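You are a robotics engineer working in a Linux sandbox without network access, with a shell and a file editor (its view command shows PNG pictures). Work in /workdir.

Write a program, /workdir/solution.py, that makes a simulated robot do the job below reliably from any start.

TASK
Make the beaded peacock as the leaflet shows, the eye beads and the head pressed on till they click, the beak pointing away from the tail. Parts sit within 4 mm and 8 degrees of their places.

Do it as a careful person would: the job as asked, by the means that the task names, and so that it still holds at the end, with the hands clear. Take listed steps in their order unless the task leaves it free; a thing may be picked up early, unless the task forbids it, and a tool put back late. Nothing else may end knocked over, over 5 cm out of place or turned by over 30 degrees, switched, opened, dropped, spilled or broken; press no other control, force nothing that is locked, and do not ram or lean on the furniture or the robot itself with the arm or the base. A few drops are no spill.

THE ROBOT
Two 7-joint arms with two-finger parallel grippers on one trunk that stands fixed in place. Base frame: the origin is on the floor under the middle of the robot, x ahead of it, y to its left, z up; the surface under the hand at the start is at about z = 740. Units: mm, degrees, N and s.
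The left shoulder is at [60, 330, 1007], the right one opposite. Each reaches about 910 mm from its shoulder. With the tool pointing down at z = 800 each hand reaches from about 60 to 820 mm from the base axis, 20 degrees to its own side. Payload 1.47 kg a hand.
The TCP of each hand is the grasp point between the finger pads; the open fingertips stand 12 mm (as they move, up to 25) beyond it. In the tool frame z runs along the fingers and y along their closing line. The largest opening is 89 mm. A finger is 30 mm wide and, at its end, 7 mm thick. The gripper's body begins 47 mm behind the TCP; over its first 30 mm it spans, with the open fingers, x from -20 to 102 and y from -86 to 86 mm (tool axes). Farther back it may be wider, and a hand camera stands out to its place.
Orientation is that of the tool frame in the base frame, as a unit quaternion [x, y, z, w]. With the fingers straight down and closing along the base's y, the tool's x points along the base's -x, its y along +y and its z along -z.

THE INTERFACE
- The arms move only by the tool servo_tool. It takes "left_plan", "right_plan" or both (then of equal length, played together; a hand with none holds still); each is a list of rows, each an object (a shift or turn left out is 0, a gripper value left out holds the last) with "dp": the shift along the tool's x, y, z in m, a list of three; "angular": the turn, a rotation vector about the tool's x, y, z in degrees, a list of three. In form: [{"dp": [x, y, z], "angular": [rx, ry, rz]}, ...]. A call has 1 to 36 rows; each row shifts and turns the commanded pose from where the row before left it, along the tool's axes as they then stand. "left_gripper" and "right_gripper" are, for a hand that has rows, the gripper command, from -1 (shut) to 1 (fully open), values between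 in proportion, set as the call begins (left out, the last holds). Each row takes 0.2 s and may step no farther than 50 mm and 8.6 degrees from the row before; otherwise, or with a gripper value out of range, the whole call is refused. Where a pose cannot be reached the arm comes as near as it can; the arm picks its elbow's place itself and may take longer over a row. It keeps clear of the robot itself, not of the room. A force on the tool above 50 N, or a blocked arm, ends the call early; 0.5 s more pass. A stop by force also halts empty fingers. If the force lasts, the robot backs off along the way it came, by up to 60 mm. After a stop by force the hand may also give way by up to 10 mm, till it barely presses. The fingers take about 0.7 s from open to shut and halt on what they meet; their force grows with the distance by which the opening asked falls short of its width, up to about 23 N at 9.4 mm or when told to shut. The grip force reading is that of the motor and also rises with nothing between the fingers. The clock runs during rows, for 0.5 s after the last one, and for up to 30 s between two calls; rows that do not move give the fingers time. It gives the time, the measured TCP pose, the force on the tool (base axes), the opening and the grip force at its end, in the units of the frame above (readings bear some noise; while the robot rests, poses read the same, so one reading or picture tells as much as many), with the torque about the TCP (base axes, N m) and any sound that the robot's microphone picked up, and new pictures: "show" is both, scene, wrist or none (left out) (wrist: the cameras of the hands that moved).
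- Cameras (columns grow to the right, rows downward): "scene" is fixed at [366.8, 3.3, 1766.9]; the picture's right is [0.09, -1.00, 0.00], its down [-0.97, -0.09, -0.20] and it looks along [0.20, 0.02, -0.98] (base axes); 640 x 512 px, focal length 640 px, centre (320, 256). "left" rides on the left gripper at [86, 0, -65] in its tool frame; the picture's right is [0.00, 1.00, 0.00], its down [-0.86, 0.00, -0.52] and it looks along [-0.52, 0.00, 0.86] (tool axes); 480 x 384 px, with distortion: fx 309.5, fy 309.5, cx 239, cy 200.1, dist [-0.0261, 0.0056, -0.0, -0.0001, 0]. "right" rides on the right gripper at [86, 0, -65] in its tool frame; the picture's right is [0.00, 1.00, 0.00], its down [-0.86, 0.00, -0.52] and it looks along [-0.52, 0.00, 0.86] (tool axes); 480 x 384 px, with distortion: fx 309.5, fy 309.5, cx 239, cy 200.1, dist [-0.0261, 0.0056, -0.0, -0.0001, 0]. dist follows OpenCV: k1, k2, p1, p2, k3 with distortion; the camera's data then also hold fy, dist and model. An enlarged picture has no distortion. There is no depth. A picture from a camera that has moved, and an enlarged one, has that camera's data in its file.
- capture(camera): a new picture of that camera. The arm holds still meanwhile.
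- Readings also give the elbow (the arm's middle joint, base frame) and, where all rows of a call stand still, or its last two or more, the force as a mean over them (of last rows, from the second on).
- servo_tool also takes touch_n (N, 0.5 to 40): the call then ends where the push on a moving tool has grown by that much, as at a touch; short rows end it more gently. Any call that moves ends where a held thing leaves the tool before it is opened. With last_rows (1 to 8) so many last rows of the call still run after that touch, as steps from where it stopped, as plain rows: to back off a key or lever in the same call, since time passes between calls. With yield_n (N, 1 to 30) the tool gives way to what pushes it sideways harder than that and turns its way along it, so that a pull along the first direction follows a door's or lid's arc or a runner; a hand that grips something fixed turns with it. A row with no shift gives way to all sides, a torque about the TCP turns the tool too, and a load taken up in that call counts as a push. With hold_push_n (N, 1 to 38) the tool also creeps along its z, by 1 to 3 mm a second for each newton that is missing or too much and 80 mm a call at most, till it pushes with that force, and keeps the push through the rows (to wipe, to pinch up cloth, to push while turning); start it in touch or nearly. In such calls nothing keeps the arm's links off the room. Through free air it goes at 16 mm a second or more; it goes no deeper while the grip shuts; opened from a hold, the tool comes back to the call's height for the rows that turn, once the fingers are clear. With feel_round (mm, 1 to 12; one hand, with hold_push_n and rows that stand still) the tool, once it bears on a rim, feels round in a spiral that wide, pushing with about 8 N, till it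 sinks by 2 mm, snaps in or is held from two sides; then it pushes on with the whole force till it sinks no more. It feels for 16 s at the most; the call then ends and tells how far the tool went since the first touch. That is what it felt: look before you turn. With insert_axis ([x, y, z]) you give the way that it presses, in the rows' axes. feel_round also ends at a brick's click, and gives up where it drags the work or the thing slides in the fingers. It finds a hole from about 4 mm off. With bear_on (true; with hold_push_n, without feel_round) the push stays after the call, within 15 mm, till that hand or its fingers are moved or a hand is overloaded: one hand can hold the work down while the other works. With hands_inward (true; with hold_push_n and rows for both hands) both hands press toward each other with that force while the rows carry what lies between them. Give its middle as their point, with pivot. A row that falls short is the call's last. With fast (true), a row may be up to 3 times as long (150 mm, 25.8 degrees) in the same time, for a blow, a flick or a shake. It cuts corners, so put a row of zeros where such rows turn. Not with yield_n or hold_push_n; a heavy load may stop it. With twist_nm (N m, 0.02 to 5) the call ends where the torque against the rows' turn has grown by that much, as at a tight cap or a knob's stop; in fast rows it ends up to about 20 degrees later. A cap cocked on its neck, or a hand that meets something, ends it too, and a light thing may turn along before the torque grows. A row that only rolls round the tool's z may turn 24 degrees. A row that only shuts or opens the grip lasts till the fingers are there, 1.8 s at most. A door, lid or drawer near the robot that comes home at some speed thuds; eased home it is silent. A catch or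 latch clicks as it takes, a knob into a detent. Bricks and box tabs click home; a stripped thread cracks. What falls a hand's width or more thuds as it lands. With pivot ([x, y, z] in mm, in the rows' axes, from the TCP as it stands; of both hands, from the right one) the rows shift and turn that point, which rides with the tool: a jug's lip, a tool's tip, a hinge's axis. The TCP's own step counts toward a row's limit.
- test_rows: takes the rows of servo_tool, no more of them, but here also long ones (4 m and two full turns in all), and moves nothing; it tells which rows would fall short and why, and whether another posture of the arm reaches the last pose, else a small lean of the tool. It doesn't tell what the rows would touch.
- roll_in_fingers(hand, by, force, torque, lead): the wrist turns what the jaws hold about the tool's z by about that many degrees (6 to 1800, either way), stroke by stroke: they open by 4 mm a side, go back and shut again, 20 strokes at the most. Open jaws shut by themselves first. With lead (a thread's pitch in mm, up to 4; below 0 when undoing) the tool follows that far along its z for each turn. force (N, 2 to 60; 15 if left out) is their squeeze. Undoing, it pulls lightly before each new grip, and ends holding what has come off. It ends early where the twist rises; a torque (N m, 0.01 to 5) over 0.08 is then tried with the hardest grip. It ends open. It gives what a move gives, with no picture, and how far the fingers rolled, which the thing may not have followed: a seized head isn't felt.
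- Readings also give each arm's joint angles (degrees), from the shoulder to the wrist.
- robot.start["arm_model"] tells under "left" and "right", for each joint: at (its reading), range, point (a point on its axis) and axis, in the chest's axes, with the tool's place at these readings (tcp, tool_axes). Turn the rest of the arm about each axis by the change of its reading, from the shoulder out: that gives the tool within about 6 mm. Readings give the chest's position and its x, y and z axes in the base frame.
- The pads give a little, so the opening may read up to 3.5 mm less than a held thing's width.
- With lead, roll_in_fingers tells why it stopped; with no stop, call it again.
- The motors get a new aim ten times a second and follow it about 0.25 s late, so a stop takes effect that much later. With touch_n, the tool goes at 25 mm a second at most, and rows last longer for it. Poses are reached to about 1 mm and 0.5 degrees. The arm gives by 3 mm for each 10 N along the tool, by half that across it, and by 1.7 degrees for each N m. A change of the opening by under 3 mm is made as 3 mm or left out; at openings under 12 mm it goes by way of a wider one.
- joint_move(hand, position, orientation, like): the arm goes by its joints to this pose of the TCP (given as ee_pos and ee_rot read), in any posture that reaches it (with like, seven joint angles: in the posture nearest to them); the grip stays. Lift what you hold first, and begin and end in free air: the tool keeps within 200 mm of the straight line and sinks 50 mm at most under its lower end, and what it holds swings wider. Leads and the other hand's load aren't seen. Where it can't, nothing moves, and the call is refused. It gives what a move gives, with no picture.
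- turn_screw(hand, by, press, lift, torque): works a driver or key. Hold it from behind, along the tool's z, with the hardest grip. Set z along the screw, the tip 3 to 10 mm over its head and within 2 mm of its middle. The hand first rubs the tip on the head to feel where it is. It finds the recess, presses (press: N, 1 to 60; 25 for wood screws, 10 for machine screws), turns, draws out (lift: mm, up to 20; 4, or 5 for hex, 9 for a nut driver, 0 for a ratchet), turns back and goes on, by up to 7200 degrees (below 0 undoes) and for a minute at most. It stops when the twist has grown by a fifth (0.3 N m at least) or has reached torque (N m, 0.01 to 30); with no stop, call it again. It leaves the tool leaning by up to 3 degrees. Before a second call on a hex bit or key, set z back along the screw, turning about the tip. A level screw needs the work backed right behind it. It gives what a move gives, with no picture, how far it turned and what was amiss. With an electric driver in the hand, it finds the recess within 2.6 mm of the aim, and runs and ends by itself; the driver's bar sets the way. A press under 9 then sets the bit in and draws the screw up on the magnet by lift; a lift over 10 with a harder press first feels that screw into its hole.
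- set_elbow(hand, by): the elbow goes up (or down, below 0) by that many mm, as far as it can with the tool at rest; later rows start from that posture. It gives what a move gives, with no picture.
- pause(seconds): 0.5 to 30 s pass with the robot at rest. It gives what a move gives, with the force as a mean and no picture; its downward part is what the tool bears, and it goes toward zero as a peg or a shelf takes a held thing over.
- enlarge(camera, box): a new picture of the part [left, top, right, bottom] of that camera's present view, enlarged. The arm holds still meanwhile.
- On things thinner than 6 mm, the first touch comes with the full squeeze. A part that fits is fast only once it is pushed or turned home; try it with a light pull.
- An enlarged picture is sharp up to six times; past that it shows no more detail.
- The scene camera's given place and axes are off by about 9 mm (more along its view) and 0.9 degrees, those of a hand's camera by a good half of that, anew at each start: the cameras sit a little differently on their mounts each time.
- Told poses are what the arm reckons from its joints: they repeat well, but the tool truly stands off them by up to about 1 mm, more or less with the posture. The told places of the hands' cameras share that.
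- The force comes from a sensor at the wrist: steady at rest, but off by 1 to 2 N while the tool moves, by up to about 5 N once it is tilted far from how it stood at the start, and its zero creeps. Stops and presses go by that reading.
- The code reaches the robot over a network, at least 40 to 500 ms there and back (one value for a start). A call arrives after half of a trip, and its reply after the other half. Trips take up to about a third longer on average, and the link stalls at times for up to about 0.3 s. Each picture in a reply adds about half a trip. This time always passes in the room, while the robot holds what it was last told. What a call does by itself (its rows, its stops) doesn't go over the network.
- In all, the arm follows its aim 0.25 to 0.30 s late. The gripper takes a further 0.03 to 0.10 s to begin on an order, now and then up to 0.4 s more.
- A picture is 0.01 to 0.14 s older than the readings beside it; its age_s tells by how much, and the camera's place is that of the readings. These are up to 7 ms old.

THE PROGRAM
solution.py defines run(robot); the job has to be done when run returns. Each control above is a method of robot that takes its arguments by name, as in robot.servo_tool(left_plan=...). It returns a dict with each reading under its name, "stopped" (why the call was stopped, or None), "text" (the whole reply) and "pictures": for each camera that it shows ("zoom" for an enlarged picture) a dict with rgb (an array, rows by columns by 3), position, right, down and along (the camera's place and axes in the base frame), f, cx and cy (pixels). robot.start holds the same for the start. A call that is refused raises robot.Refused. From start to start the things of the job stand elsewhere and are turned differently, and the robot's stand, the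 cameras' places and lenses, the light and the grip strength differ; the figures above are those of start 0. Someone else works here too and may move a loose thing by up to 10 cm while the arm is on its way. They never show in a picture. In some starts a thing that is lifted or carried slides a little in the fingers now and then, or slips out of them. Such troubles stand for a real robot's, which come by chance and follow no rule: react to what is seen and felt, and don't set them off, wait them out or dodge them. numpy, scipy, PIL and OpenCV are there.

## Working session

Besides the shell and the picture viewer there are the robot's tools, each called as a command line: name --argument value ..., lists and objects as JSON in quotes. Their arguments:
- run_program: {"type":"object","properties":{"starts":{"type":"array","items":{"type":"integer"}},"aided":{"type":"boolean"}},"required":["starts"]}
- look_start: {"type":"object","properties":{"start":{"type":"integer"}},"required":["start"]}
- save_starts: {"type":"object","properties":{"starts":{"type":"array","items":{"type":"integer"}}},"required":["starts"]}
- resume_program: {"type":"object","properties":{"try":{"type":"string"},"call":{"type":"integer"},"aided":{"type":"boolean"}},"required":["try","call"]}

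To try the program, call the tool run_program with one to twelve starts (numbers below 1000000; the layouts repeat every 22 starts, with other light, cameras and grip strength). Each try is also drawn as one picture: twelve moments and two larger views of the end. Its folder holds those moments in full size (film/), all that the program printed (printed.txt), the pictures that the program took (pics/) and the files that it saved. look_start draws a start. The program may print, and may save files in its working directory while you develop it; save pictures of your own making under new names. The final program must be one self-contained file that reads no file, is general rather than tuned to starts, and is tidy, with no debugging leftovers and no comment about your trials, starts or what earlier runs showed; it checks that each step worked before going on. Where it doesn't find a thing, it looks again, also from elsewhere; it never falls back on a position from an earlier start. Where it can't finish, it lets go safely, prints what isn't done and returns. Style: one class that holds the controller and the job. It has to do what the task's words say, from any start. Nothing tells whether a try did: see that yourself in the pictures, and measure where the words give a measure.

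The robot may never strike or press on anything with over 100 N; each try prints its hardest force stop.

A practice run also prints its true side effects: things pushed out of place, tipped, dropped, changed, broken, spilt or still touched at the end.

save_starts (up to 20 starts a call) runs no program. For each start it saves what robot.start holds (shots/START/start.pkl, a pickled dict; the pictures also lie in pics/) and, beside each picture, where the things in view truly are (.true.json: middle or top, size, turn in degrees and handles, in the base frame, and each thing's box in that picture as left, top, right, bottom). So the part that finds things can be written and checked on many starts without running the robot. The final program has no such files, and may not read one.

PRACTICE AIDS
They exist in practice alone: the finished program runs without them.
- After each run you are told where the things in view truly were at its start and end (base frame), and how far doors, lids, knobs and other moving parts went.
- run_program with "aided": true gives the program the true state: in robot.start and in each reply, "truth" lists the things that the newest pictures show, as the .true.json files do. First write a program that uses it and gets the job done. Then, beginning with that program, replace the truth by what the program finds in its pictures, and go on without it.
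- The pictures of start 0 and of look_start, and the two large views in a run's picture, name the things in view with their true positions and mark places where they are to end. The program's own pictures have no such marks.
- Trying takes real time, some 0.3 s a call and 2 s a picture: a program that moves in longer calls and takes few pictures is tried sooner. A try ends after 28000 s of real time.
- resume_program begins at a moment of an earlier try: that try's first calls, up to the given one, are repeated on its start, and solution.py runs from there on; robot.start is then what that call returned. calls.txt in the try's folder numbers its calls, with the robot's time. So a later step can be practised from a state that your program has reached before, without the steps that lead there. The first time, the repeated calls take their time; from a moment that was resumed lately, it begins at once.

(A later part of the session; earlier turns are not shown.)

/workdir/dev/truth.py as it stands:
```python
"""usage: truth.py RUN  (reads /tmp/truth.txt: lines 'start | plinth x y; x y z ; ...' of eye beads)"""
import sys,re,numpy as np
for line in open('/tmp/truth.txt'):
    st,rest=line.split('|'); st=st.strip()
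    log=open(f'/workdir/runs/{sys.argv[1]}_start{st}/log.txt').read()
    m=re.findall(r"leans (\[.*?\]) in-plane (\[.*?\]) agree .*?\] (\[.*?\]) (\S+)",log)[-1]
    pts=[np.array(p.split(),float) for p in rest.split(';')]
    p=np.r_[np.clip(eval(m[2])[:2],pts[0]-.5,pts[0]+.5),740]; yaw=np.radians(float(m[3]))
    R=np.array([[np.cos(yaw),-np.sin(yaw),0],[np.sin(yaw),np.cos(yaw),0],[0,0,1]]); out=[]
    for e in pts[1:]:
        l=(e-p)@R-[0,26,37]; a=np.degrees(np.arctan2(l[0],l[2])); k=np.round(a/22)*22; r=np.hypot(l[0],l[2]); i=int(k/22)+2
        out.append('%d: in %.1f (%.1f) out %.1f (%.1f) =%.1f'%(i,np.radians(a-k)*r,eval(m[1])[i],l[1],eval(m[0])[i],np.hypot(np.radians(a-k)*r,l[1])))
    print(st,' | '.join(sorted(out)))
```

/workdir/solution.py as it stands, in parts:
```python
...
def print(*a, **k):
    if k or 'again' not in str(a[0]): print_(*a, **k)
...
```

View /workdir/v/a.jpg

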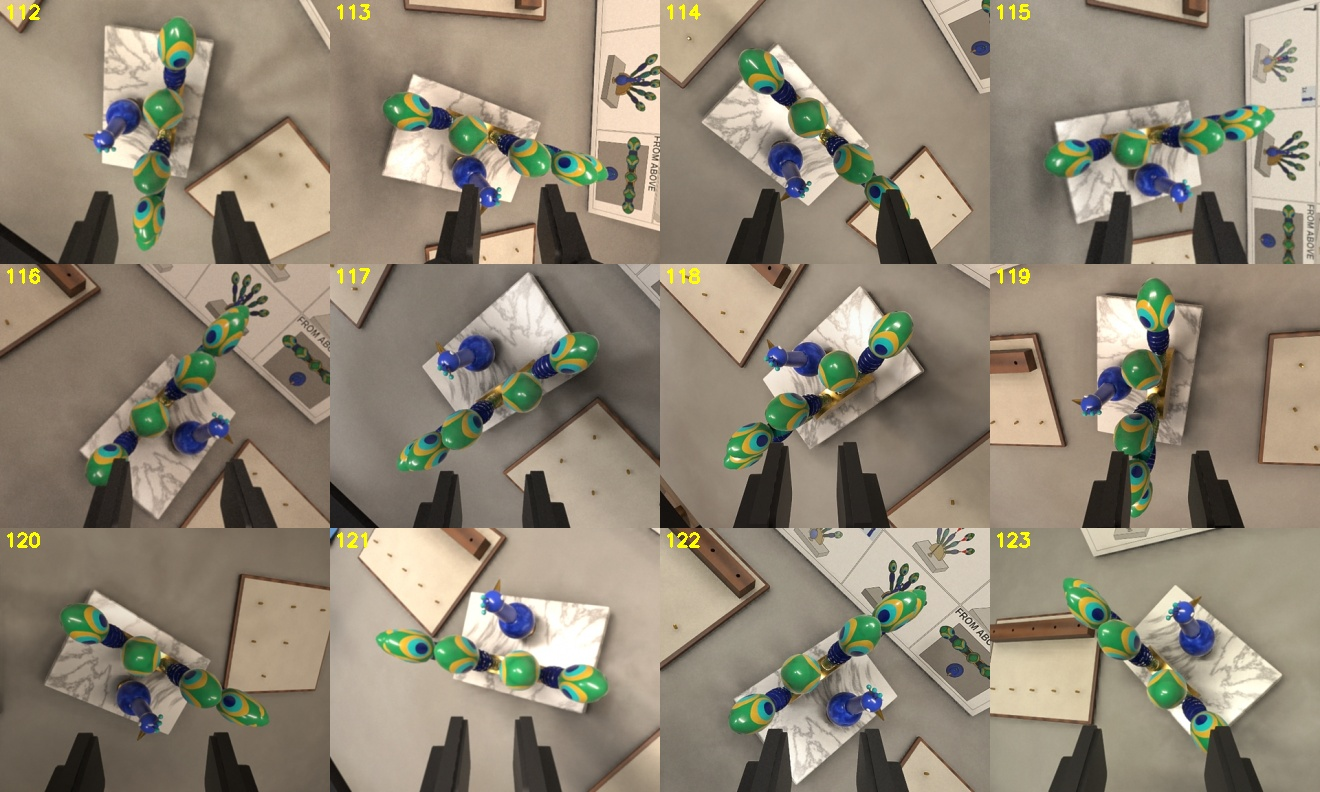

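```bash
cd /workdir
cat > /tmp/truth.txt <<'E'
112 | 551 -46; 606 -35 894; 528 -97 894; 638 -11 866; 496 -121 866
113 | 604 23; 529 80 866; 611 46 904; 697 15 866; 566 65 894; 659 28 894
114 | 593 -47; 618 -97 894; 618 -44 904; 618 3 894; 618 43 866
115 | 600 -5; 683 39 866; 506 5 866; 644 31 894; 598 21 904
116 | 630 -71; 538 -49 866; 678 -41 894; 578 -47 894; 718 -39 866
117 | 611 -7; 604 -31 904; 557 -24 894; 695 -49 866; 655 -42 894
118 | 690 1; 687 -26 904; 773 -40 866; 636 -13 894; 734 -34 894
119 | 657 -17; 565 -27 866; 604 -33 894; 702 -51 894; 742 -59 866
120 | 537 -74; 581 -40 894; 520 -166 866; 559 -86 904; 537 -130 894
121 | 573 50; 506 115 866; 595 -41 866; 526 81 894; 553 35 904
122 | 699 -31; 614 8 866; 654 3 894; 705 -8 904; 792 -21 866
123 | 580 35; 500 -13 866; 528 15 894; 622 119 866; 595 90 894
E
python3 dev/truth.py 032 | sed 's/: in[^=]*=/=/g' | paste - - ; grep -E "body|TRAVEL" runs/032_start121/log.txt | tail -18 | grep -v surveyed | cut -c1-235
```

```text
112 0=3.2 | 1=2.6 | 3=2.2 | 4=2.7	113 0=3.1 | 1=2.8 | 2=2.2 | 3=2.5 | 4=3.0
114 0=3.2 | 1=2.9 | 2=3.3 | 3=2.3	115 0=3.8 | 2=2.7 | 3=2.4 | 4=2.8
116 0=3.7 | 1=3.5 | 3=1.9 | 4=2.4	117 0=3.5 | 1=2.7 | 2=2.4 | 3=2.3
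118 0=3.4 | 1=2.9 | 2=2.9 | 3=3.1	119 0=4.0 | 1=2.9 | 3=1.9 | 4=1.9
120 1=3.4 | 2=0.8 | 3=2.4 | 4=2.5	121 0=3.1 | 2=3.4 | 3=2.5 | 4=2.7
122 0=3.5 | 1=2.7 | 2=3.2 | 4=3.2	123 0=2.8 | 1=2.9 | 3=2.9 | 4=2.9
 284   537 TRAVEL FAILED right [455.6, 143.6, 961.0] at [430.5, -359.8, 1030.1] q [-4.4, -41.5, -1.2, 151.5, 2.6, 43.6, -7.0] want [78.9, 51.7, -11.4, 66.2, -58.6, 98.8, 84.7] None
 394   740 TRAVEL FAILED left [630.2, 222.9, 993.0] at [386.6, -8.1, 903.5] q [67.5, 9.3, 0.8, 155.6, -129.7, 80.7, 126.6] want [-9.4, 42.3, 3.7, 62.8, 42.1, 103.3, 115.7] None
 394   740 TRAVEL FAILED left [489.2, -161.1, 1109.6] at [386.6, -8.1, 903.5] q [67.5, 9.3, 0.8, 155.6, -129.7, 80.7, 126.6] want [58.5, 33.7, -2.6, 51.8, -21.1, 87.3, -32.8] None
 650  1202 == plan body None left cost 2.0 [424.1, -331.5, 761.2] up 1.00 slant 45 h 0 w 37.8 gc 0.7 None cpu 2
 652  1210 TRAVEL FAILED left [421.9, -328.0, 826.4] at [429.8, 420.2, 1029.8] q [-12.9, -38.8, -3.6, 149.7, 7.1, 43.5, -20.2] want [59.7, 47.1, 1.7, 94.9, -0.8, -7.1, -1.5] None
 652  1210 SETBACK body None the hand did not get there
 652  1210 == plan body None left cost 2.1 [424.1, -331.5, 761.2] up 1.00 slant 45 h 0 w 37.8 gc 0.7 None cpu 2
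 653  1213 TRAVEL FAILED left [425.8, -328.2, 826.5] at [429.8, 420.2, 1029.8] q [-12.9, -38.8, -3.6, 149.7, 7.1, 43.5, -20.2] want [44.0, 60.5, 13.2, 59.7, 40.1, 53.0, -96.3] None
 653  1213 SETBACK body None the hand did not get there
 653  1213 == plan body None left cost 2.1 [424.1, -331.5, 761.2] up 1.00 slant 45 h 0 w 37.8 gc 0.7 None cpu 2
 654  1216 TRAVEL FAILED left [419.8, -331.3, 826.4] at [429.8, 420.2, 1029.8] q [-12.9, -38.8, -3.6, 149.7, 7.1, 43.5, -20.2] want [78.7, 59.0, -13.7, 63.0, -41.7, 49.9, 95.9] None
 654  1216 SETBACK body None the hand did not get there
 654  1216 == plan body None left cost 4.2 [424.1, -331.5, 761.2] up 1.00 slant 60 h 0 w 37.8 gc 0.7 None cpu 2
 658  1230 TRAVEL FAILED left [417.2, -327.3, 824.9] at [341.5, -237.8, 944.4] q [76.1, 32.1, 9.2, 108.2, 76.4, -46.5, -43.9] want [71.5, 67.5, 12.4, 62.3, 80.6, -44.3, -64.2] None
 658  1230 SETBACK body None the hand did not get there
 658  1230 == plan body None left cost 4.6 [424.1, -331.5, 761.2] up 1.00 slant 60 h 0 w 37.8 gc 0.7 None cpu 2
 666  1247 check body moved [-0.2, 0.8, -0.4] agree 1.00 of 119 o052
 671  1257 lift body 1.9 1.3
```

```bash
cd /workdir && cat build.sh && ./build.sh && wc -l solution.py && awk 'length>120' solution.py | head && python3 -c "import ast;ast.parse(open('solution.py').read());print('ok')" && grep -n -i -E "hook|truth|RESUME|STOP_AT|open\(|imwrite|pickle|start 0|run [0-9]|trial" solution.py | head -30
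```

```text
#!/bin/bash
# usage: build.sh [dev hook]
cd /workdir; cat src/a_base.py src/a_sight.py src/[b-z]_*.py $1 > ${OUT:-solution.py}
2173 solution.py
ok
1382:        mounts, trials = self.mounts, []
1385:            if radius < 4 or any(self.agreement(trial) > 0.7 for trial in trials):
1391:                trial, self.mounts = Record(kind="plinth", p=p + R @ (HUB - twist @ HUB), R=R @ twist), dict(mounts)
1392:                self.expect(trial, (10, 10, 0.3), (0.1, 0.1, 8))
1393:                self.fit(views, [trial], (14, 10, 6, 3, 2), calibrate=not self.calibrated)
1394:                trials += [trial] if trial.confirmed.sum() > 120 and self.agreement(trial) > 0.5 else []
1396:        return max(trials, key=lambda trial: trial.confirmed.sum(), default=None)
1452:        axis, trials = part.R[:, 2], []
1455:            trial = Record(kind=part.kind, p=p, R=R)
1456:            self.expect(trial, (3, 3, rise), twists, axes=frame(Z, axis))
1457:            self.fit(views, [trial], reaches, without=[part])
1458:            trials.append(trial)
1459:            trials.sort(key=self.agreement, reverse=True)
1460:            return self.agreement(trials[0])
1473:            share = attempt(*search_pattern(views, trials[0].p), 3, 15)
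1475:            trials[0].R = np.eye(3)
1477:            share = attempt(part.p, trials[0].R, 4, 20, (9, 7, 5, 3, 2, 1.5))
1478:        vars(part).update(vars(trials[0]))
1858:        kind, (p, R), tool, trials = self.held[hand].kind, self.carried(hand), self.pose(hand)[1], []
1861:            trials.append(Record(kind=kind, p=p, R=R))
1862:            self.expect(trials[-1], (4, 1.5, 4), 8, axes=tool)
1863:            self.fit(views, trials[-1:], (7, 4, 2.5, 1.5, 1))
1864:        return max(trials, key=self.agreement)
1983:        site, trials = self.site(part.kind, part.slot), []
1986:            trial = Record(kind=part.kind, p=site.p + above * site.axis, R=frame(site.axis, part.R[:, 0]))
1987:            self.expect(trial, (0.7, 0.7, 3), (1.5, 1.5, 10), pivot, trial.R)
1988:            self.fit(views, [trial], (5, 3, 1.5, 1), without=[part])
1989:            trials.append(trial)
1990:            if not above and (trial.shown.sum() < 25 or self.agreement(trial) > 0.6):
1992:        vars(part).update(vars(max(trials, key=self.agreement)))
```

```bash
cd /workdir; ls
```

```text
__pycache__
build.sh
dev
lib.py
log.txt
pics
runs
shots
show_truth.py
solution.py
src
src_019
src_020
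src_022
src_025
src_027
src_029
src_031
start0
v
```

```bash
cd /workdir && sed -n 1,480p solution.py
```

```text
"""Assembles the beaded peacock. Units are mm, degrees and N, in the robot's base frame."""
from collections import Counter
from itertools import product
from types import SimpleNamespace as Record

import cv2
import numpy as np
from scipy.spatial.transform import Rotation

X, Y, Z = np.eye(3)
HANDS = ("left", "right")
OTHER = {"left": "right", "right": "left"}
TABLE = 740.0

# A part's z runs from its foot, the end that goes on first, to its top. The head's x is its beak.
# Profiles are (height, radius) pairs, each of one convex piece.
SILK = [(-17.3, 5.7), (-12, 7.7), (-7, 8.8), (-2, 9.25), (2, 9.25), (7, 8.8), (12, 7.7), (17.3, 5.7)]
PROFILES = {
    "quill": [[(-24, 5), (-23, 5.8), (-0.5, 5.8), (0.5, 5)], [(0.5, 2), (48, 2), (50, 1)],
              [(-50, 1), (-48, 2), (-24, 2)]],
    "navy": [SILK],
    "teal": [SILK],
    "eye": [[(-20.5, 7), (-14, 11.6), (-9, 13.2), (-4, 13.6), (0, 13.4), (4, 12.7), (9, 11.2), (14, 8.3),
             (17.5, 6), (20.2, 2)]],
    "body": [[(-21.3, 6), (-19, 10.9), (-16, 13.8), (-12, 16.3), (-7, 18.2), (-2.5, 18.9), (2.5, 18.9),
              (7, 18.2), (12, 16.3), (16, 13.8), (19, 10.9), (21.3, 6)]],
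    "head": [[(-25, 8.7), (9, 6.4)]],
}
HEAD_BALL = ((1.9, 0, 15.6), 9.25)
HEAD_BEAK = ((10.9, 0, 14.8), 3.4, (22.8, 0, 12.6))
HEAD_CREST = ((-0.1, 0, 34.75), (-5.8, 0, 32.8), (-10.5, 0, 28.9))
# A lying head rests on its crest or on its beak; these are the beak's angles from straight up.
HEAD_ROLLS = (-116.0, -59.0, 59.0, 116.0)
# A lying eye bead rests level or with its tip down by this slope.
EYE_DIP = 0.3
# An eye bead bears four eyes on green. Their rings are (colour, height of the middle, half height, half angle).
EYE_RINGS = (("gold", -0.4, 13.1, 42.8), ("teal", -2.3, 9.6, 32.1), ("blue", -4.45, 5.8, 19.7))
COLOUR = {"quill": "plume", "navy": "blue", "teal": "teal", "eye": "plume", "body": "blue", "head": "head",
          "plinth": "gold"}
PIECE_COLOURS = {"quill": ["plume", "gold", "gold"], "navy": ["blue"], "teal": ["teal"], "eye": ["vivid"],
                 "body": ["blue"], "head": ["blue", "blue", "gold", "teal", "teal", "teal"]}
SEED_KINDS = {"green": ("eye", "quill"), "teal": ("teal",), "blue": ("navy", "body", "head")}
NEEDED = {"quill": 5, "navy": 3, "teal": 2, "eye": 5, "body": 1, "head": 1}
WEIGHTS = {"body": 0.9, "eye": 0.3}
FOOT = {kind: min(h for piece in pieces for h, _ in piece) for kind, pieces in PROFILES.items()}
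# Where the fingers may close: heights on the part's axis, and depths behind the fingertips.
GRIP_HEIGHTS = {"quill": (26, -12), "navy": (0,), "teal": (0,), "eye": (-3,), "body": (0,), "head": (-8, -4, 0, -15)}
GRIP_DEPTHS = {"quill": (12, 6, 3), "navy": (12, 6.5, 4), "teal": (12, 6.5, 4), "eye": (15, 9, 5),
               "body": (16, 11, 7), "head": (14, 6, 3.5)}
ROLL_STEP = 15
# How to close on a part: which of those depths, how far off the pads' middle, the room to spare, and the cost.
GRIP_STYLES = ((0, 0, 10, 0.0), (1, 0, 10, 0.4), (1, 8, 10, 0.7), (1, -8, 10, 0.7), (1, 0, 5, 1.0),
               (1, 8, 5, 1.4), (1, -8, 5, 1.4), (2, 0, 5, 2.5), (2, 10, 5, 3.0), (2, -10, 5, 3.0))

# The plinth's frame lies on the table under its middle, with y from the post toward the tail.
SLAB = np.array([85.0, 58.0, 24.5])
HUB, HUB_RADIUS, HUB_HALF = np.array([0.0, 26.0, 37.0]), 40.0, 9.0
HOLE_ANGLES = (-44, -22, 0, 22, 44)
POST, POST_TOP, POST_SEAT = np.array([0.0, -24.0, 0.0]), 89.5, 35.0
# For each kind: how far its seat lies from the hub's centre, its quill's middle or the post's foot on the table,
# how far it slides once it has entered, and the hardest push that it gets but for a click.
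SEATS = {"quill": (68.6, 21.4, 12), "navy": (18.3, 49, 8), "teal": (18.3, 49, 8), "eye": (57, 13.5, 8),
         "body": (56.4, 54.5, 8), "head": (103, 11.5, 8)}
CLICKING, CLICK_PUSH = ("eye", "head"), 42
# An eye bead's greatest width, and its width where it tapers so much that a grip there holds under any push.
EYE_WIDTH, SHOULDER = 27.2, 24.5
# How far a part may sit off its place, and an eye bead out of the tail's plane: once the tail is made, and in the end.
TOLERANCE, FINE_LEAN, MOST_LEAN = 4.0, 1.2, 1.7
# A feather is a quill with the beads that it has so far; this is how far each lies along it.
FEATHERS = ("quill navy", "quill teal", "quill navy eye", "quill teal eye")
ALONG = {"quill": 0.0, **{kind: SEATS[kind][0] for kind in ("navy", "teal", "eye")}}
# The leaflet's steps as (kind, hole in the hub); None stands for the post.
STEPS = ([("quill", slot) for slot in (0, 4, 1, 3, 2)] + [("navy", slot) for slot in (0, 4, 2)]
         + [("teal", slot) for slot in (1, 3)] + [("eye", slot) for slot in (0, 4, 1, 3, 2)]
         + [("body", None), ("head", None)])

# The boards: half their size, where their pegs stand, and the blocks on them.
BOARD_HEIGHT = 9.0
BOARDS = {
    "quill board": Record(half=np.array([83.0, 108.0]), pegs=[(-40, 42.5 * i) for i in range(-2, 3)],
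                          blocks=[(np.array([39.0, -100, 0]), np.array([65.0, 100, 27]))], side=(60, 560)),
    "bead board": Record(half=np.array([83.0, 93.0]), blocks=[], side=(-500, 0),
                         pegs=[(51, 60), (51, 0), (51, -60), (-2, 60), (-2, 0), (-54.5, 30)]),
}
LEAFLET_HALF, LEAFLET_LEAN = 207.0, 30.0
LEAFLET_ROOM = np.array([-6, -LEAFLET_HALF - 15, -20]), np.array([250, LEAFLET_HALF + 15, 340])
# The table stands in a corner of the room: where that lies from between the boards, and the nearest that it can be.
CORNER, NEAREST_CORNER = np.array([410.0, -685.0, 0]), np.array([940.0, -520.0, TABLE])
TABLE_TOP = np.array([300.0, -720.0, TABLE - 1]), np.array([1100.0, 620.0, TABLE + 1])

BATCH = 150
PATIENCE = 20
GRIP_TRIES = 3
TALLEST = 112.0
LIFT = 50.0
HOVER = 12.0
EASY_REACH = 750.0
# How far a hemmed-in part is moved at a time; and for a poke, the tool's lean and its bearing from the stroke.
STROKES = np.array([28.0, 48.0, 70.0])
POKES = [(0.0, 0.0), (70.0, 0.0), *product((30.0, 55.0), (0.0, 45.0, -45.0, 90.0, -90.0))]
OPEN_AIR = 24.0
HAND_BALLS = np.array([[0, 0, -5, 60], [0, -40, -65, 60], [0, 40, -65, 60], [0, 0, -130, 70], [80, 0, -90, 45]], float)

CAMERA_PLACE = np.array([86.0, 0.0, -65.0])
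CAMERA_AXES = np.array([[0, -0.8557, -0.5174], [1, 0, 0], [0, -0.5174, 0.8557]])


def unit(v):
    v = np.asarray(v, float)
    return v / np.maximum(np.linalg.norm(v, axis=-1, keepdims=True), 1e-9)


def length(v):
    return np.linalg.norm(v, axis=-1)


def turn(axis, degrees=1.0):
    """The rotation by `degrees` times the length of `axis`; both may be stacks."""
    vector = np.asarray(axis, float) * np.radians(degrees)[..., None]
    return Rotation.from_rotvec(vector.reshape(-1, 3)).as_matrix().reshape(vector.shape + (3,))


def turn_vector(R):
    """The rotation vectors of rotation matrices, in degrees."""
    return np.degrees(Rotation.from_matrix(R.reshape(-1, 3, 3)).as_rotvec()).reshape(R.shape[:-1])


def angle(a, b):
    return np.degrees(np.arccos(np.clip((unit(a) * unit(b)).sum(-1), -1, 1)))


def angle_about(axis, a, b):
    """The signed angle from a to b, seen along a unit axis."""
    return np.degrees(np.arctan2((np.cross(a, b) * axis).sum(-1),
                                 (a * b).sum(-1) - (a * axis).sum(-1) * (b * axis).sum(-1)))


def frame(z, x=X):
    """Axes with the given z, and with x as near to the given one as it can be."""
    z = unit(z)
    x = np.asarray(x, float) + [1e-5, 2e-5, 3e-5]
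    x = unit(x - z * (x * z).sum(-1, keepdims=True))
    return np.stack(np.broadcast_arrays(x, np.cross(z, x), z), -1)


def apply(R, v):
    return (R @ np.asarray(v, float)[..., None])[..., 0]


def batches(stack):
    """Slices that cut a long stack into pieces that take little memory to work on."""
    return [slice(first, first + BATCH) for first in range(0, len(stack), BATCH)]


def ring(centre, axis, radius, count=32):
    t = np.linspace(0, 2 * np.pi, count, endpoint=False)
    return np.asarray(centre, float) + radius * np.c_[np.cos(t), np.sin(t)] @ frame(axis)[:, :2].T


def lathe(profile, count=32):
    return np.vstack([ring(h * Z, Z, r, count) for h, r in profile])


def ball(centre, radius, count=24):
    t = np.linspace(0, np.pi, count // 2 + 1)
    return centre + lathe(zip(radius * np.cos(t), radius * np.sin(t)), count)


def string(start, end, radius, step=4.0):
    """A row of balls (x, y, z, radius) from start to end."""
    points = np.linspace(start, end, int(length(np.subtract(end, start)) / step) + 2)
    return np.c_[points, np.full(len(points), radius)]


def filling(kind):
    """Balls that fill a part, in its own frame."""
    if kind in FEATHERS:
        return np.vstack([filling(name) + [0, 0, ALONG[name], 0] for name in kind.split()])
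    if kind == "quill":
        return np.vstack([string(-48 * Z, 48 * Z, 2, 3), string(-20 * Z, -4 * Z, 6, 3)])
    heights, radii = np.array(PROFILES[kind][0], float).T
    fine = np.linspace(heights[0], heights[-1], 80)
    at = np.arange(heights[0] + 3, heights[-1] - 2, 3.0)
    inner = np.hypot(at[:, None] - fine, np.interp(fine, heights, radii)).min(1)
    ends = np.minimum(at - heights[0], heights[-1] - at) + 1.5
    balls = [np.c_[np.outer(at, Z), np.minimum(inner, ends)]]
    if kind == "head":
        balls += [np.r_[HEAD_BALL], string(HEAD_BEAK[0], HEAD_BEAK[2], 2.2, 3)]
        balls += [string(HEAD_BALL[0], tip, 2) for tip in HEAD_CREST]
    return np.vstack(balls)


FILLING = {kind: filling(kind) for kind in [*PROFILES, *FEATHERS]}
FILLING["plinth body"] = FILLING["body"] + np.r_[POST + SEATS["body"][0] * Z, 0]
PLINTH_BALLS = np.vstack(
    [np.r_[HUB + turn(Y, float(a)) @ Z * radius + y * Y, 5.2] for radius, step in ((35, 8), (26, 16), (16, 26))
     for a in range(-104, 105, step) for y in (-4.2, 4.2)]
    + [string(POST + 25 * Z, POST + (POST_TOP - 2) * Z, 2, 3), np.r_[POST + 27 * Z, 8]])


def placed(balls, p, R):
    return np.concatenate([p[..., None, :] + balls[:, :3] @ np.swapaxes(R, -1, -2),
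                           np.broadcast_to(balls[:, 3:], p.shape[:-1] + (len(balls), 1))], -1)


def fingertip(opening):
    """How far the fingertips stand beyond the TCP."""
    return 25.5 - 13 * (opening / 89) ** 3


def hand_boxes(opening):
    """The gripper as boxes in the tool frame, mirrored in y; indexed by box, low or high, and axis."""
    t, w = fingertip(opening), opening / 2
    boxes = [
        [(-15.5, w, t - 40), (15.5, w + 7, t)],
        [(-9, w + 6, t - 46), (9, w + 13.5, t - 9)],
        [(-15, w + 2, -47), (15, w + 21, t - 39)],
        [(-8, w + 15, -60), (8, w + 37, t - 51)],
        [(-9, 40, -92), (9, 55 + 0.78 * w, -34 - 0.54 * w)],
        [(-29, -54, -85), (29, 54, -44)],
        [(-40, -52, -185), (40, 52, -85)],
        [(-59, -20, -123), (-30, 20, -79)],
        [(70, -16, -102), (113, 16, -61)],
        [(30, -9, -128), (80, 9, -88)],
    ]
    return np.float32(boxes)


def box_gap(points, low, high):
    """The signed distance of points from a box."""
    x, y, z = (np.maximum(low[i] - points[..., i], points[..., i] - high[i]) for i in range(3))
    outside = np.sqrt(np.maximum(x, 0) ** 2 + np.maximum(y, 0) ** 2 + np.maximum(z, 0) ** 2)
    return outside + np.minimum(np.maximum(np.maximum(x, y), z), 0)


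def corners(low, high):
    return np.array([[x, y, z] for x in (low[0], high[0]) for y in (low[1], high[1]) for z in (low[2], high[2])])


def hand_gap(points, opening):
    """The signed distance of points, given in the tool frame, from the gripper."""
    mirrored = np.concatenate([points[..., :1], abs(points[..., 1:2]), points[..., 2:]], -1)
    return np.min([box_gap(mirrored, low, high) for low, high in hand_boxes(opening)], 0)


def pieces_of(kind):
    """The convex pieces of a part, as clouds of surface points."""
    pieces = [lathe(profile, 16 if kind == "quill" else 32) for profile in PROFILES[kind]]
    if kind == "head":
        root, radius, tip = HEAD_BEAK
        along = np.subtract(tip, root)
        pieces += [ball(*HEAD_BALL), np.vstack([ring(root, along, radius, 12), ring(tip, along, 0.4, 12)])]
        pieces += [ball(centre, 2.0, 12) for centre in HEAD_CREST]
    return pieces


def resting_height(kind, R):
    """The height of a part's middle when it rests on the table, turned by R."""
    return TABLE - (np.vstack(pieces_of(kind)) @ R[2]).min()


def skin_of(kind):
    """Points all over a part."""
    clouds = pieces_of(kind)
    for profile in PROFILES[kind]:
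        heights = np.linspace(profile[0][0], profile[-1][0], 50)
        clouds.append(lathe(zip(heights, np.interp(heights, *np.transpose(profile))), 24))
    return np.vstack(clouds)


def grasp_table(kind):
    """All ways to hold a part: the tool's pose (p, R) in the part's frame, the width and a cost.

    Grasps of one family differ only by a turn about the axis of a round part. A bead may also be held
    end to end, which serves to fetch it from where it lies awkwardly."""
    skin, rolls, rows = skin_of(kind), np.arange(0, 360, ROLL_STEP), []
    holds = [(height, slant, 0.0) for height in GRIP_HEIGHTS[kind] for slant in range(-120, 121, 15)]
    holds += [(0, 90, spin) for spin in (90.0, -90.0) if kind not in ("quill", "head")]
    groups = rolls[:, None] if kind == "head" else [rolls]
    for (height, slant, spin), (rank, aside, spare, price), group in product(holds, GRIP_STYLES, groups):
        R, depth = turn(Z, group) @ turn(Y, 180.0 + slant) @ turn(Z, spin), GRIP_DEPTHS[kind][rank]
        x, y, z = ((skin - height * Z) @ R[0] + aside * X).T
        pad, behind = (abs(x) < 15.5) & (z < depth) & (z > depth - 40), (abs(x) < 16) & (z <= depth - 40)
        width = np.ptp(y[pad])
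        if (abs(y[pad].max() + y[pad].min()) > 1 or (kind == "quill" and height > 0 and width > 5)
                or (abs(y[behind]) > width / 2 + 2).any() or (z < depth - 66).any()):
            continue
        p = height * Z - R @ (aside, 0, fingertip(width) - depth)
        cost = price + 0.6 * (abs(slant) > 100) + 0.2 * (abs(slant) < 10) + 1.5 * (height < -10) + 3 * bool(spin)
        values = len(rows), height, width, max(round(width + spare), 13), cost
        rows.append([p, R] + [np.full(len(p), value) for value in values])
    names = "p", "R", "family", "height", "width", "opening", "cost"
    return Record(**{name: np.concatenate(column) for name, column in zip(names, zip(*rows))})


# -------------------------------------------------------------------- pictures

def eye_skin(heights, angles):
    """Points on an eye bead, at these heights and these angles round it."""
    radii = np.interp(heights, *np.array(PROFILES["eye"][0]).T)
    return np.c_[radii * np.cos(np.radians(angles)), radii * np.sin(np.radians(angles)), heights]


def eye_pattern():
    """Points all over an eye bead, their normals, and for each of its rolls which colour each point has."""
    heights, angles = (grid.ravel() for grid in np.meshgrid(np.arange(-18, 19, 2.0), np.arange(0, 360, 7.5)))
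    rolls, points = np.arange(-45, 45, 7.5), eye_skin(heights, angles)
    around = (angles - rolls[:, None] + 45) % 90 - 45
    ring_index = sum(np.hypot((heights - middle) / half, around / spread) < 1 for _, middle, half, spread in EYE_RINGS)
    return Record(points=points, normals=unit(points * [1, 1, 0.4]), rolls=rolls,
                  colours=["green"] + [colour for colour, *_ in EYE_RINGS], has=np.eye(4)[ring_index])


def shape_of(kind):
    """What a camera sees of a thing: convex solids, and flat outlines that face one way."""
    def solid(points, colour):
        return Record(points=points, colour=colour, facing=None)

    def flat(points, colour, facing, within=80):
        return Record(points=points, colour=colour, facing=facing, within=within)

    if kind == "plinth":
        arc = np.vstack([HUB + HUB_RADIUS * turn(Y, np.linspace(-90, 90, 46)) @ Z,
                         [[side * HUB_RADIUS, HUB[1], SLAB[2]] for side in (-1, 1)]])
        return [solid(np.vstack([arc - HUB_HALF * Y, arc + HUB_HALF * Y]), "gold"),
                solid(POST + lathe([(POST_SEAT, 2), (POST_TOP - 2, 2), (POST_TOP, 1)], 16), "gold"),
                solid(POST + lathe([(SLAB[2], 12), (SLAB[2] + 2, 12)]), "gold"),
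                flat(corners(-SLAB, SLAB)[1::2], "pale", Z)]
    if kind == "plinth body":
        bead = shape_of("body")[0]
        return shape_of("plinth") + [solid(bead.points + POST + SEATS["body"][0] * Z, bead.colour)]
    if kind in FEATHERS:
        return [solid(piece.points + ALONG[name] * Z, piece.colour) for name in kind.split()
                for piece in shape_of(name) if piece.facing is None]
    if kind in BOARDS:
        half = np.r_[BOARDS[kind].half - 3, BOARD_HEIGHT]
        return [flat(corners(-half, half)[1::2], "no wood", Z)]
    shape = [solid(points, colour) for points, colour in zip(pieces_of(kind), PIECE_COLOURS[kind])]
    if kind != "quill":
        ways = [-Z] if kind in ("eye", "head") else [-Z, Z]
        shape += [flat(ring(way * (-FOOT[kind] - 0.5), Z, 2.9, 16), "dark", way, 55) for way in ways]
    if kind == "eye":
        colour, middle, half, spread = EYE_RINGS[-1]
        across, along, _ = ring(np.zeros(3), Z, 1, 16).T
        spot = eye_skin(middle + half * along, spread * across)
        shape += [flat(spot @ R.T, colour, R[:, 0], 62) for R in turn(Z, np.arange(0, 360, 90.0))]
    return shape


SHAPES = {kind: shape_of(kind) for kind in [*FILLING, *BOARDS, "plinth"]}
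PATTERN = eye_pattern()


def colour_maps(image):
    """How much each pixel has of each colour, from 0 to 255, in a picture where the table is (1, 1, 1)."""
    hue, _, value = cv2.split(cv2.cvtColor(image, cv2.COLOR_RGB2HSV))
    vivid = (value - image.min(2)) / (value + 0.12)

    def band(x, low, high, soft):
        return np.clip(np.minimum(x - low, high - x) / soft + 0.5, 0, 1)

    strong = band(vivid, 0.23, 9, 0.16)
    warm = hue + 60 * np.maximum(vivid - 0.48, 0)
    maps = {"gold": strong * band(warm, 32, 75, 5), "green": strong * band(hue, 65, 160, 8),
            "teal": strong * band(hue, 160, 200, 8), "blue": strong * band(hue, 223, 262, 6),
            "cloth": strong * band(hue, 200, 223, 6),
            "wood": band(warm, 4, 31, 5) * band(vivid, 0.14, 9, 0.12), "pale": image.min(2) * 1.2 - 0.8}
    maps["plume"] = strong * np.maximum(band(warm, 32, 160, 5), 0.8 * band(hue, 150, 262, 8))
    maps["head"] = np.maximum(maps["blue"], np.maximum(maps["gold"], maps["teal"]))
    maps["vivid"] = strong * (band(warm, 32, 205, 5) + band(hue, 223, 262, 6))
    maps["no wood"], maps["dark"] = 1 - maps["wood"], 1.25 - 1.3 * np.sqrt(value)
    return {name: (255 * np.clip(m, 0, 1)).astype(np.uint8) for name, m in maps.items()}


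def project(view, points):
    """The pixels of points in a view, and how many mm a pixel spans at each."""
    local = (points - view.eye) @ view.axes
    span = np.maximum(local[..., 2], 1) / view.f
    return local[..., :2] / span[..., None] + view.centre, span


def sight_line(view, pixels):
    return (pixels - view.centre) / view.f @ view.axes[:, :2].T + view.axes[:, 2]


def in_picture(view, pixels, margin=0):
    return ((pixels >= margin) & (pixels <= np.array(view.image.shape[1::-1]) - 1 - margin)).all(-1)


def sample(image, pixels):
    return cv2.remap(image, np.asarray(pixels, np.float32), None, cv2.INTER_LINEAR)


def paint(canvas, pixels, value):
    cv2.fillConvexPoly(canvas, cv2.convexHull((pixels * 8).astype(np.int32)), value, shift=3)


def silhouette(view, kind, p, R):
    """The pixels of each solid of a thing."""
    return [project(view, p + piece.points @ R.T)[0] for piece in SHAPES[kind] if piece.facing is None]


def hand_blocks(p, R, opening):
    """A gripper as boxes (p, R, low corner, high corner), a little larger than life."""
    return [(p, R * [1, side, 1], low - 1.4, high + 1.4) for low, high in hand_boxes(opening) for side in (1, -1)]


def hidden(eye, points, world):
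    """Which points lie behind a ball or a box of the world."""
    distance, ways = length(points - eye)[:, None], unit(points - eye)
    centres = world.balls[:, :3] - eye
    along = ways @ centres.T
    chord = np.maximum(world.balls[:, 3] - 0.6, 0) ** 2 - (centres ** 2).sum(1) + along ** 2
    behind = ((chord > 0) & (along > 0) & (along - np.sqrt(abs(chord)) < distance - 1.2)).any(1)
    p, R, low, high = (np.array(column, float) for column in zip(*world.boxes))
    origin = (eye - p)[:, None] @ R
    steps = (np.stack([low + 0.6, high - 0.6])[:, :, None] - origin) / (ways @ R + 1e-9)
    enter, leave = steps.min(0).max(2), steps.max(0).min(2)
    return behind | ((enter < leave) & (enter > 0) & (enter < distance.T)).any(0)


def outline(view, thing):
    """Points spread along the outline of a thing's pieces, their outward normals in the picture, and the pieces."""
    found = [(np.zeros((0, 3)), np.zeros((0, 2)), np.zeros(0, int))]
    for index, piece in enumerate(SHAPES[thing.kind]):
        points = thing.p + piece.points @ thing.R.T
        if piece.facing is not None and angle(thing.R @ piece.facing, view.eye - points[0]) > piece.within:
            continue
        pixels, span = project(view, points)
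        if span.min() * view.f < 20:
            continue
        hull = cv2.convexHull(pixels.astype(np.float32), returnPoints=False)[:, 0]
        hull = np.r_[hull, hull[0]]
        sides = np.diff(pixels[hull], axis=0)
        run = np.r_[0, np.cumsum(length(sides))]
        step = max(2.5, 1.2 / span.mean(), run[-1] / 160)
        at = np.arange(step / 2, run[-1], step)
        side = np.searchsorted(run, at) - 1
        spread = np.column_stack([np.interp(at, run, column) for column in points[hull].T])
        found.append((spread, unit(sides[side])[:, ::-1] * [1, -1], np.full(len(at), index)))
    return [np.concatenate(column) for column in zip(*found)]


def find_edges(view, pixels, normals, colours, reach):
    """Along each normal, the offset in pixels of the edge that has its colour inside, and that edge's strength.

    The points first vote for a common shift, so that stray edges do not draw them apart."""
    offsets = np.arange(-np.ceil(reach) - 3, np.ceil(reach) + 3.1, 0.5)
    line = pixels[:, None] + offsets[:, None] * normals[:, None]
    profile = sample(view.image, line)
    share = np.zeros(line.shape[:2])
    for name in set(colours):
        share[colours == name] = sample(view.maps[name], line[colours == name]) / 255
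    contrast = length(profile[:, 6:-2] - profile[:, 2:-6])
    polarity = np.clip(1.6 * (share[:, :-8] - share[:, 8:]), 0, 1)
    strength = contrast / (contrast + 0.08) * polarity * in_picture(view, line[:, 4:-4], 3)
    offsets = offsets[4:-4]
    shifts = np.stack(np.meshgrid(*[np.linspace(-reach, reach, 15)] * 2), -1).reshape(-1, 2)
    shifts = shifts[length(shifts) <= reach]
    rows = np.arange(len(pixels))
    votes = strength[rows, np.round((shifts @ normals.T - offsets[0]) * 2).astype(int)].sum(1)
    expected = normals @ shifts[np.argmax(votes * (1 - 0.25 * (length(shifts) / reach) ** 2))]
    before, here, after = contrast[:, :-2], contrast[:, 1:-1], contrast[:, 2:]
    strength = strength[:, 1:-1] * (here >= before) * (here > after)
    near = np.exp(-0.5 * ((offsets[1:-1] - expected[:, None]) / max(reach / 3, 1.5)) ** 2)
    best = rows, np.argmax(strength * near, 1)
    fine = 0.25 * (before[best] - after[best]) / np.minimum(before[best] - 2 * here[best] + after[best], -1e-6)
    return offsets[1:-1][best[1]] + np.clip(fine, -0.3, 0.3), strength[best] * (near[best] > 0.05)


def match_pattern(views, p, R):
    """For a stack of poses of an eye bead: how much of its skin shows its pattern at the best roll, what share
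    that is of the skin that shows any of its colours, and that roll."""
    points = p[:, None] + PATTERN.points @ R.transpose(0, 2, 1)
    normals, seen, skin = PATTERN.normals @ R.transpose(0, 2, 1), np.zeros(points.shape[:2] + (4,)), 1e-6
    for view in views:
        pixels, span = project(view, points)
        weight = np.maximum((unit(view.eye - points) * normals).sum(-1) - 0.3, 0) / span * in_picture(view, pixels)
        if weight.any():
            seen += np.dstack([sample(view.maps[name], pixels) for name in PATTERN.colours]) * weight[..., None] / 255
```

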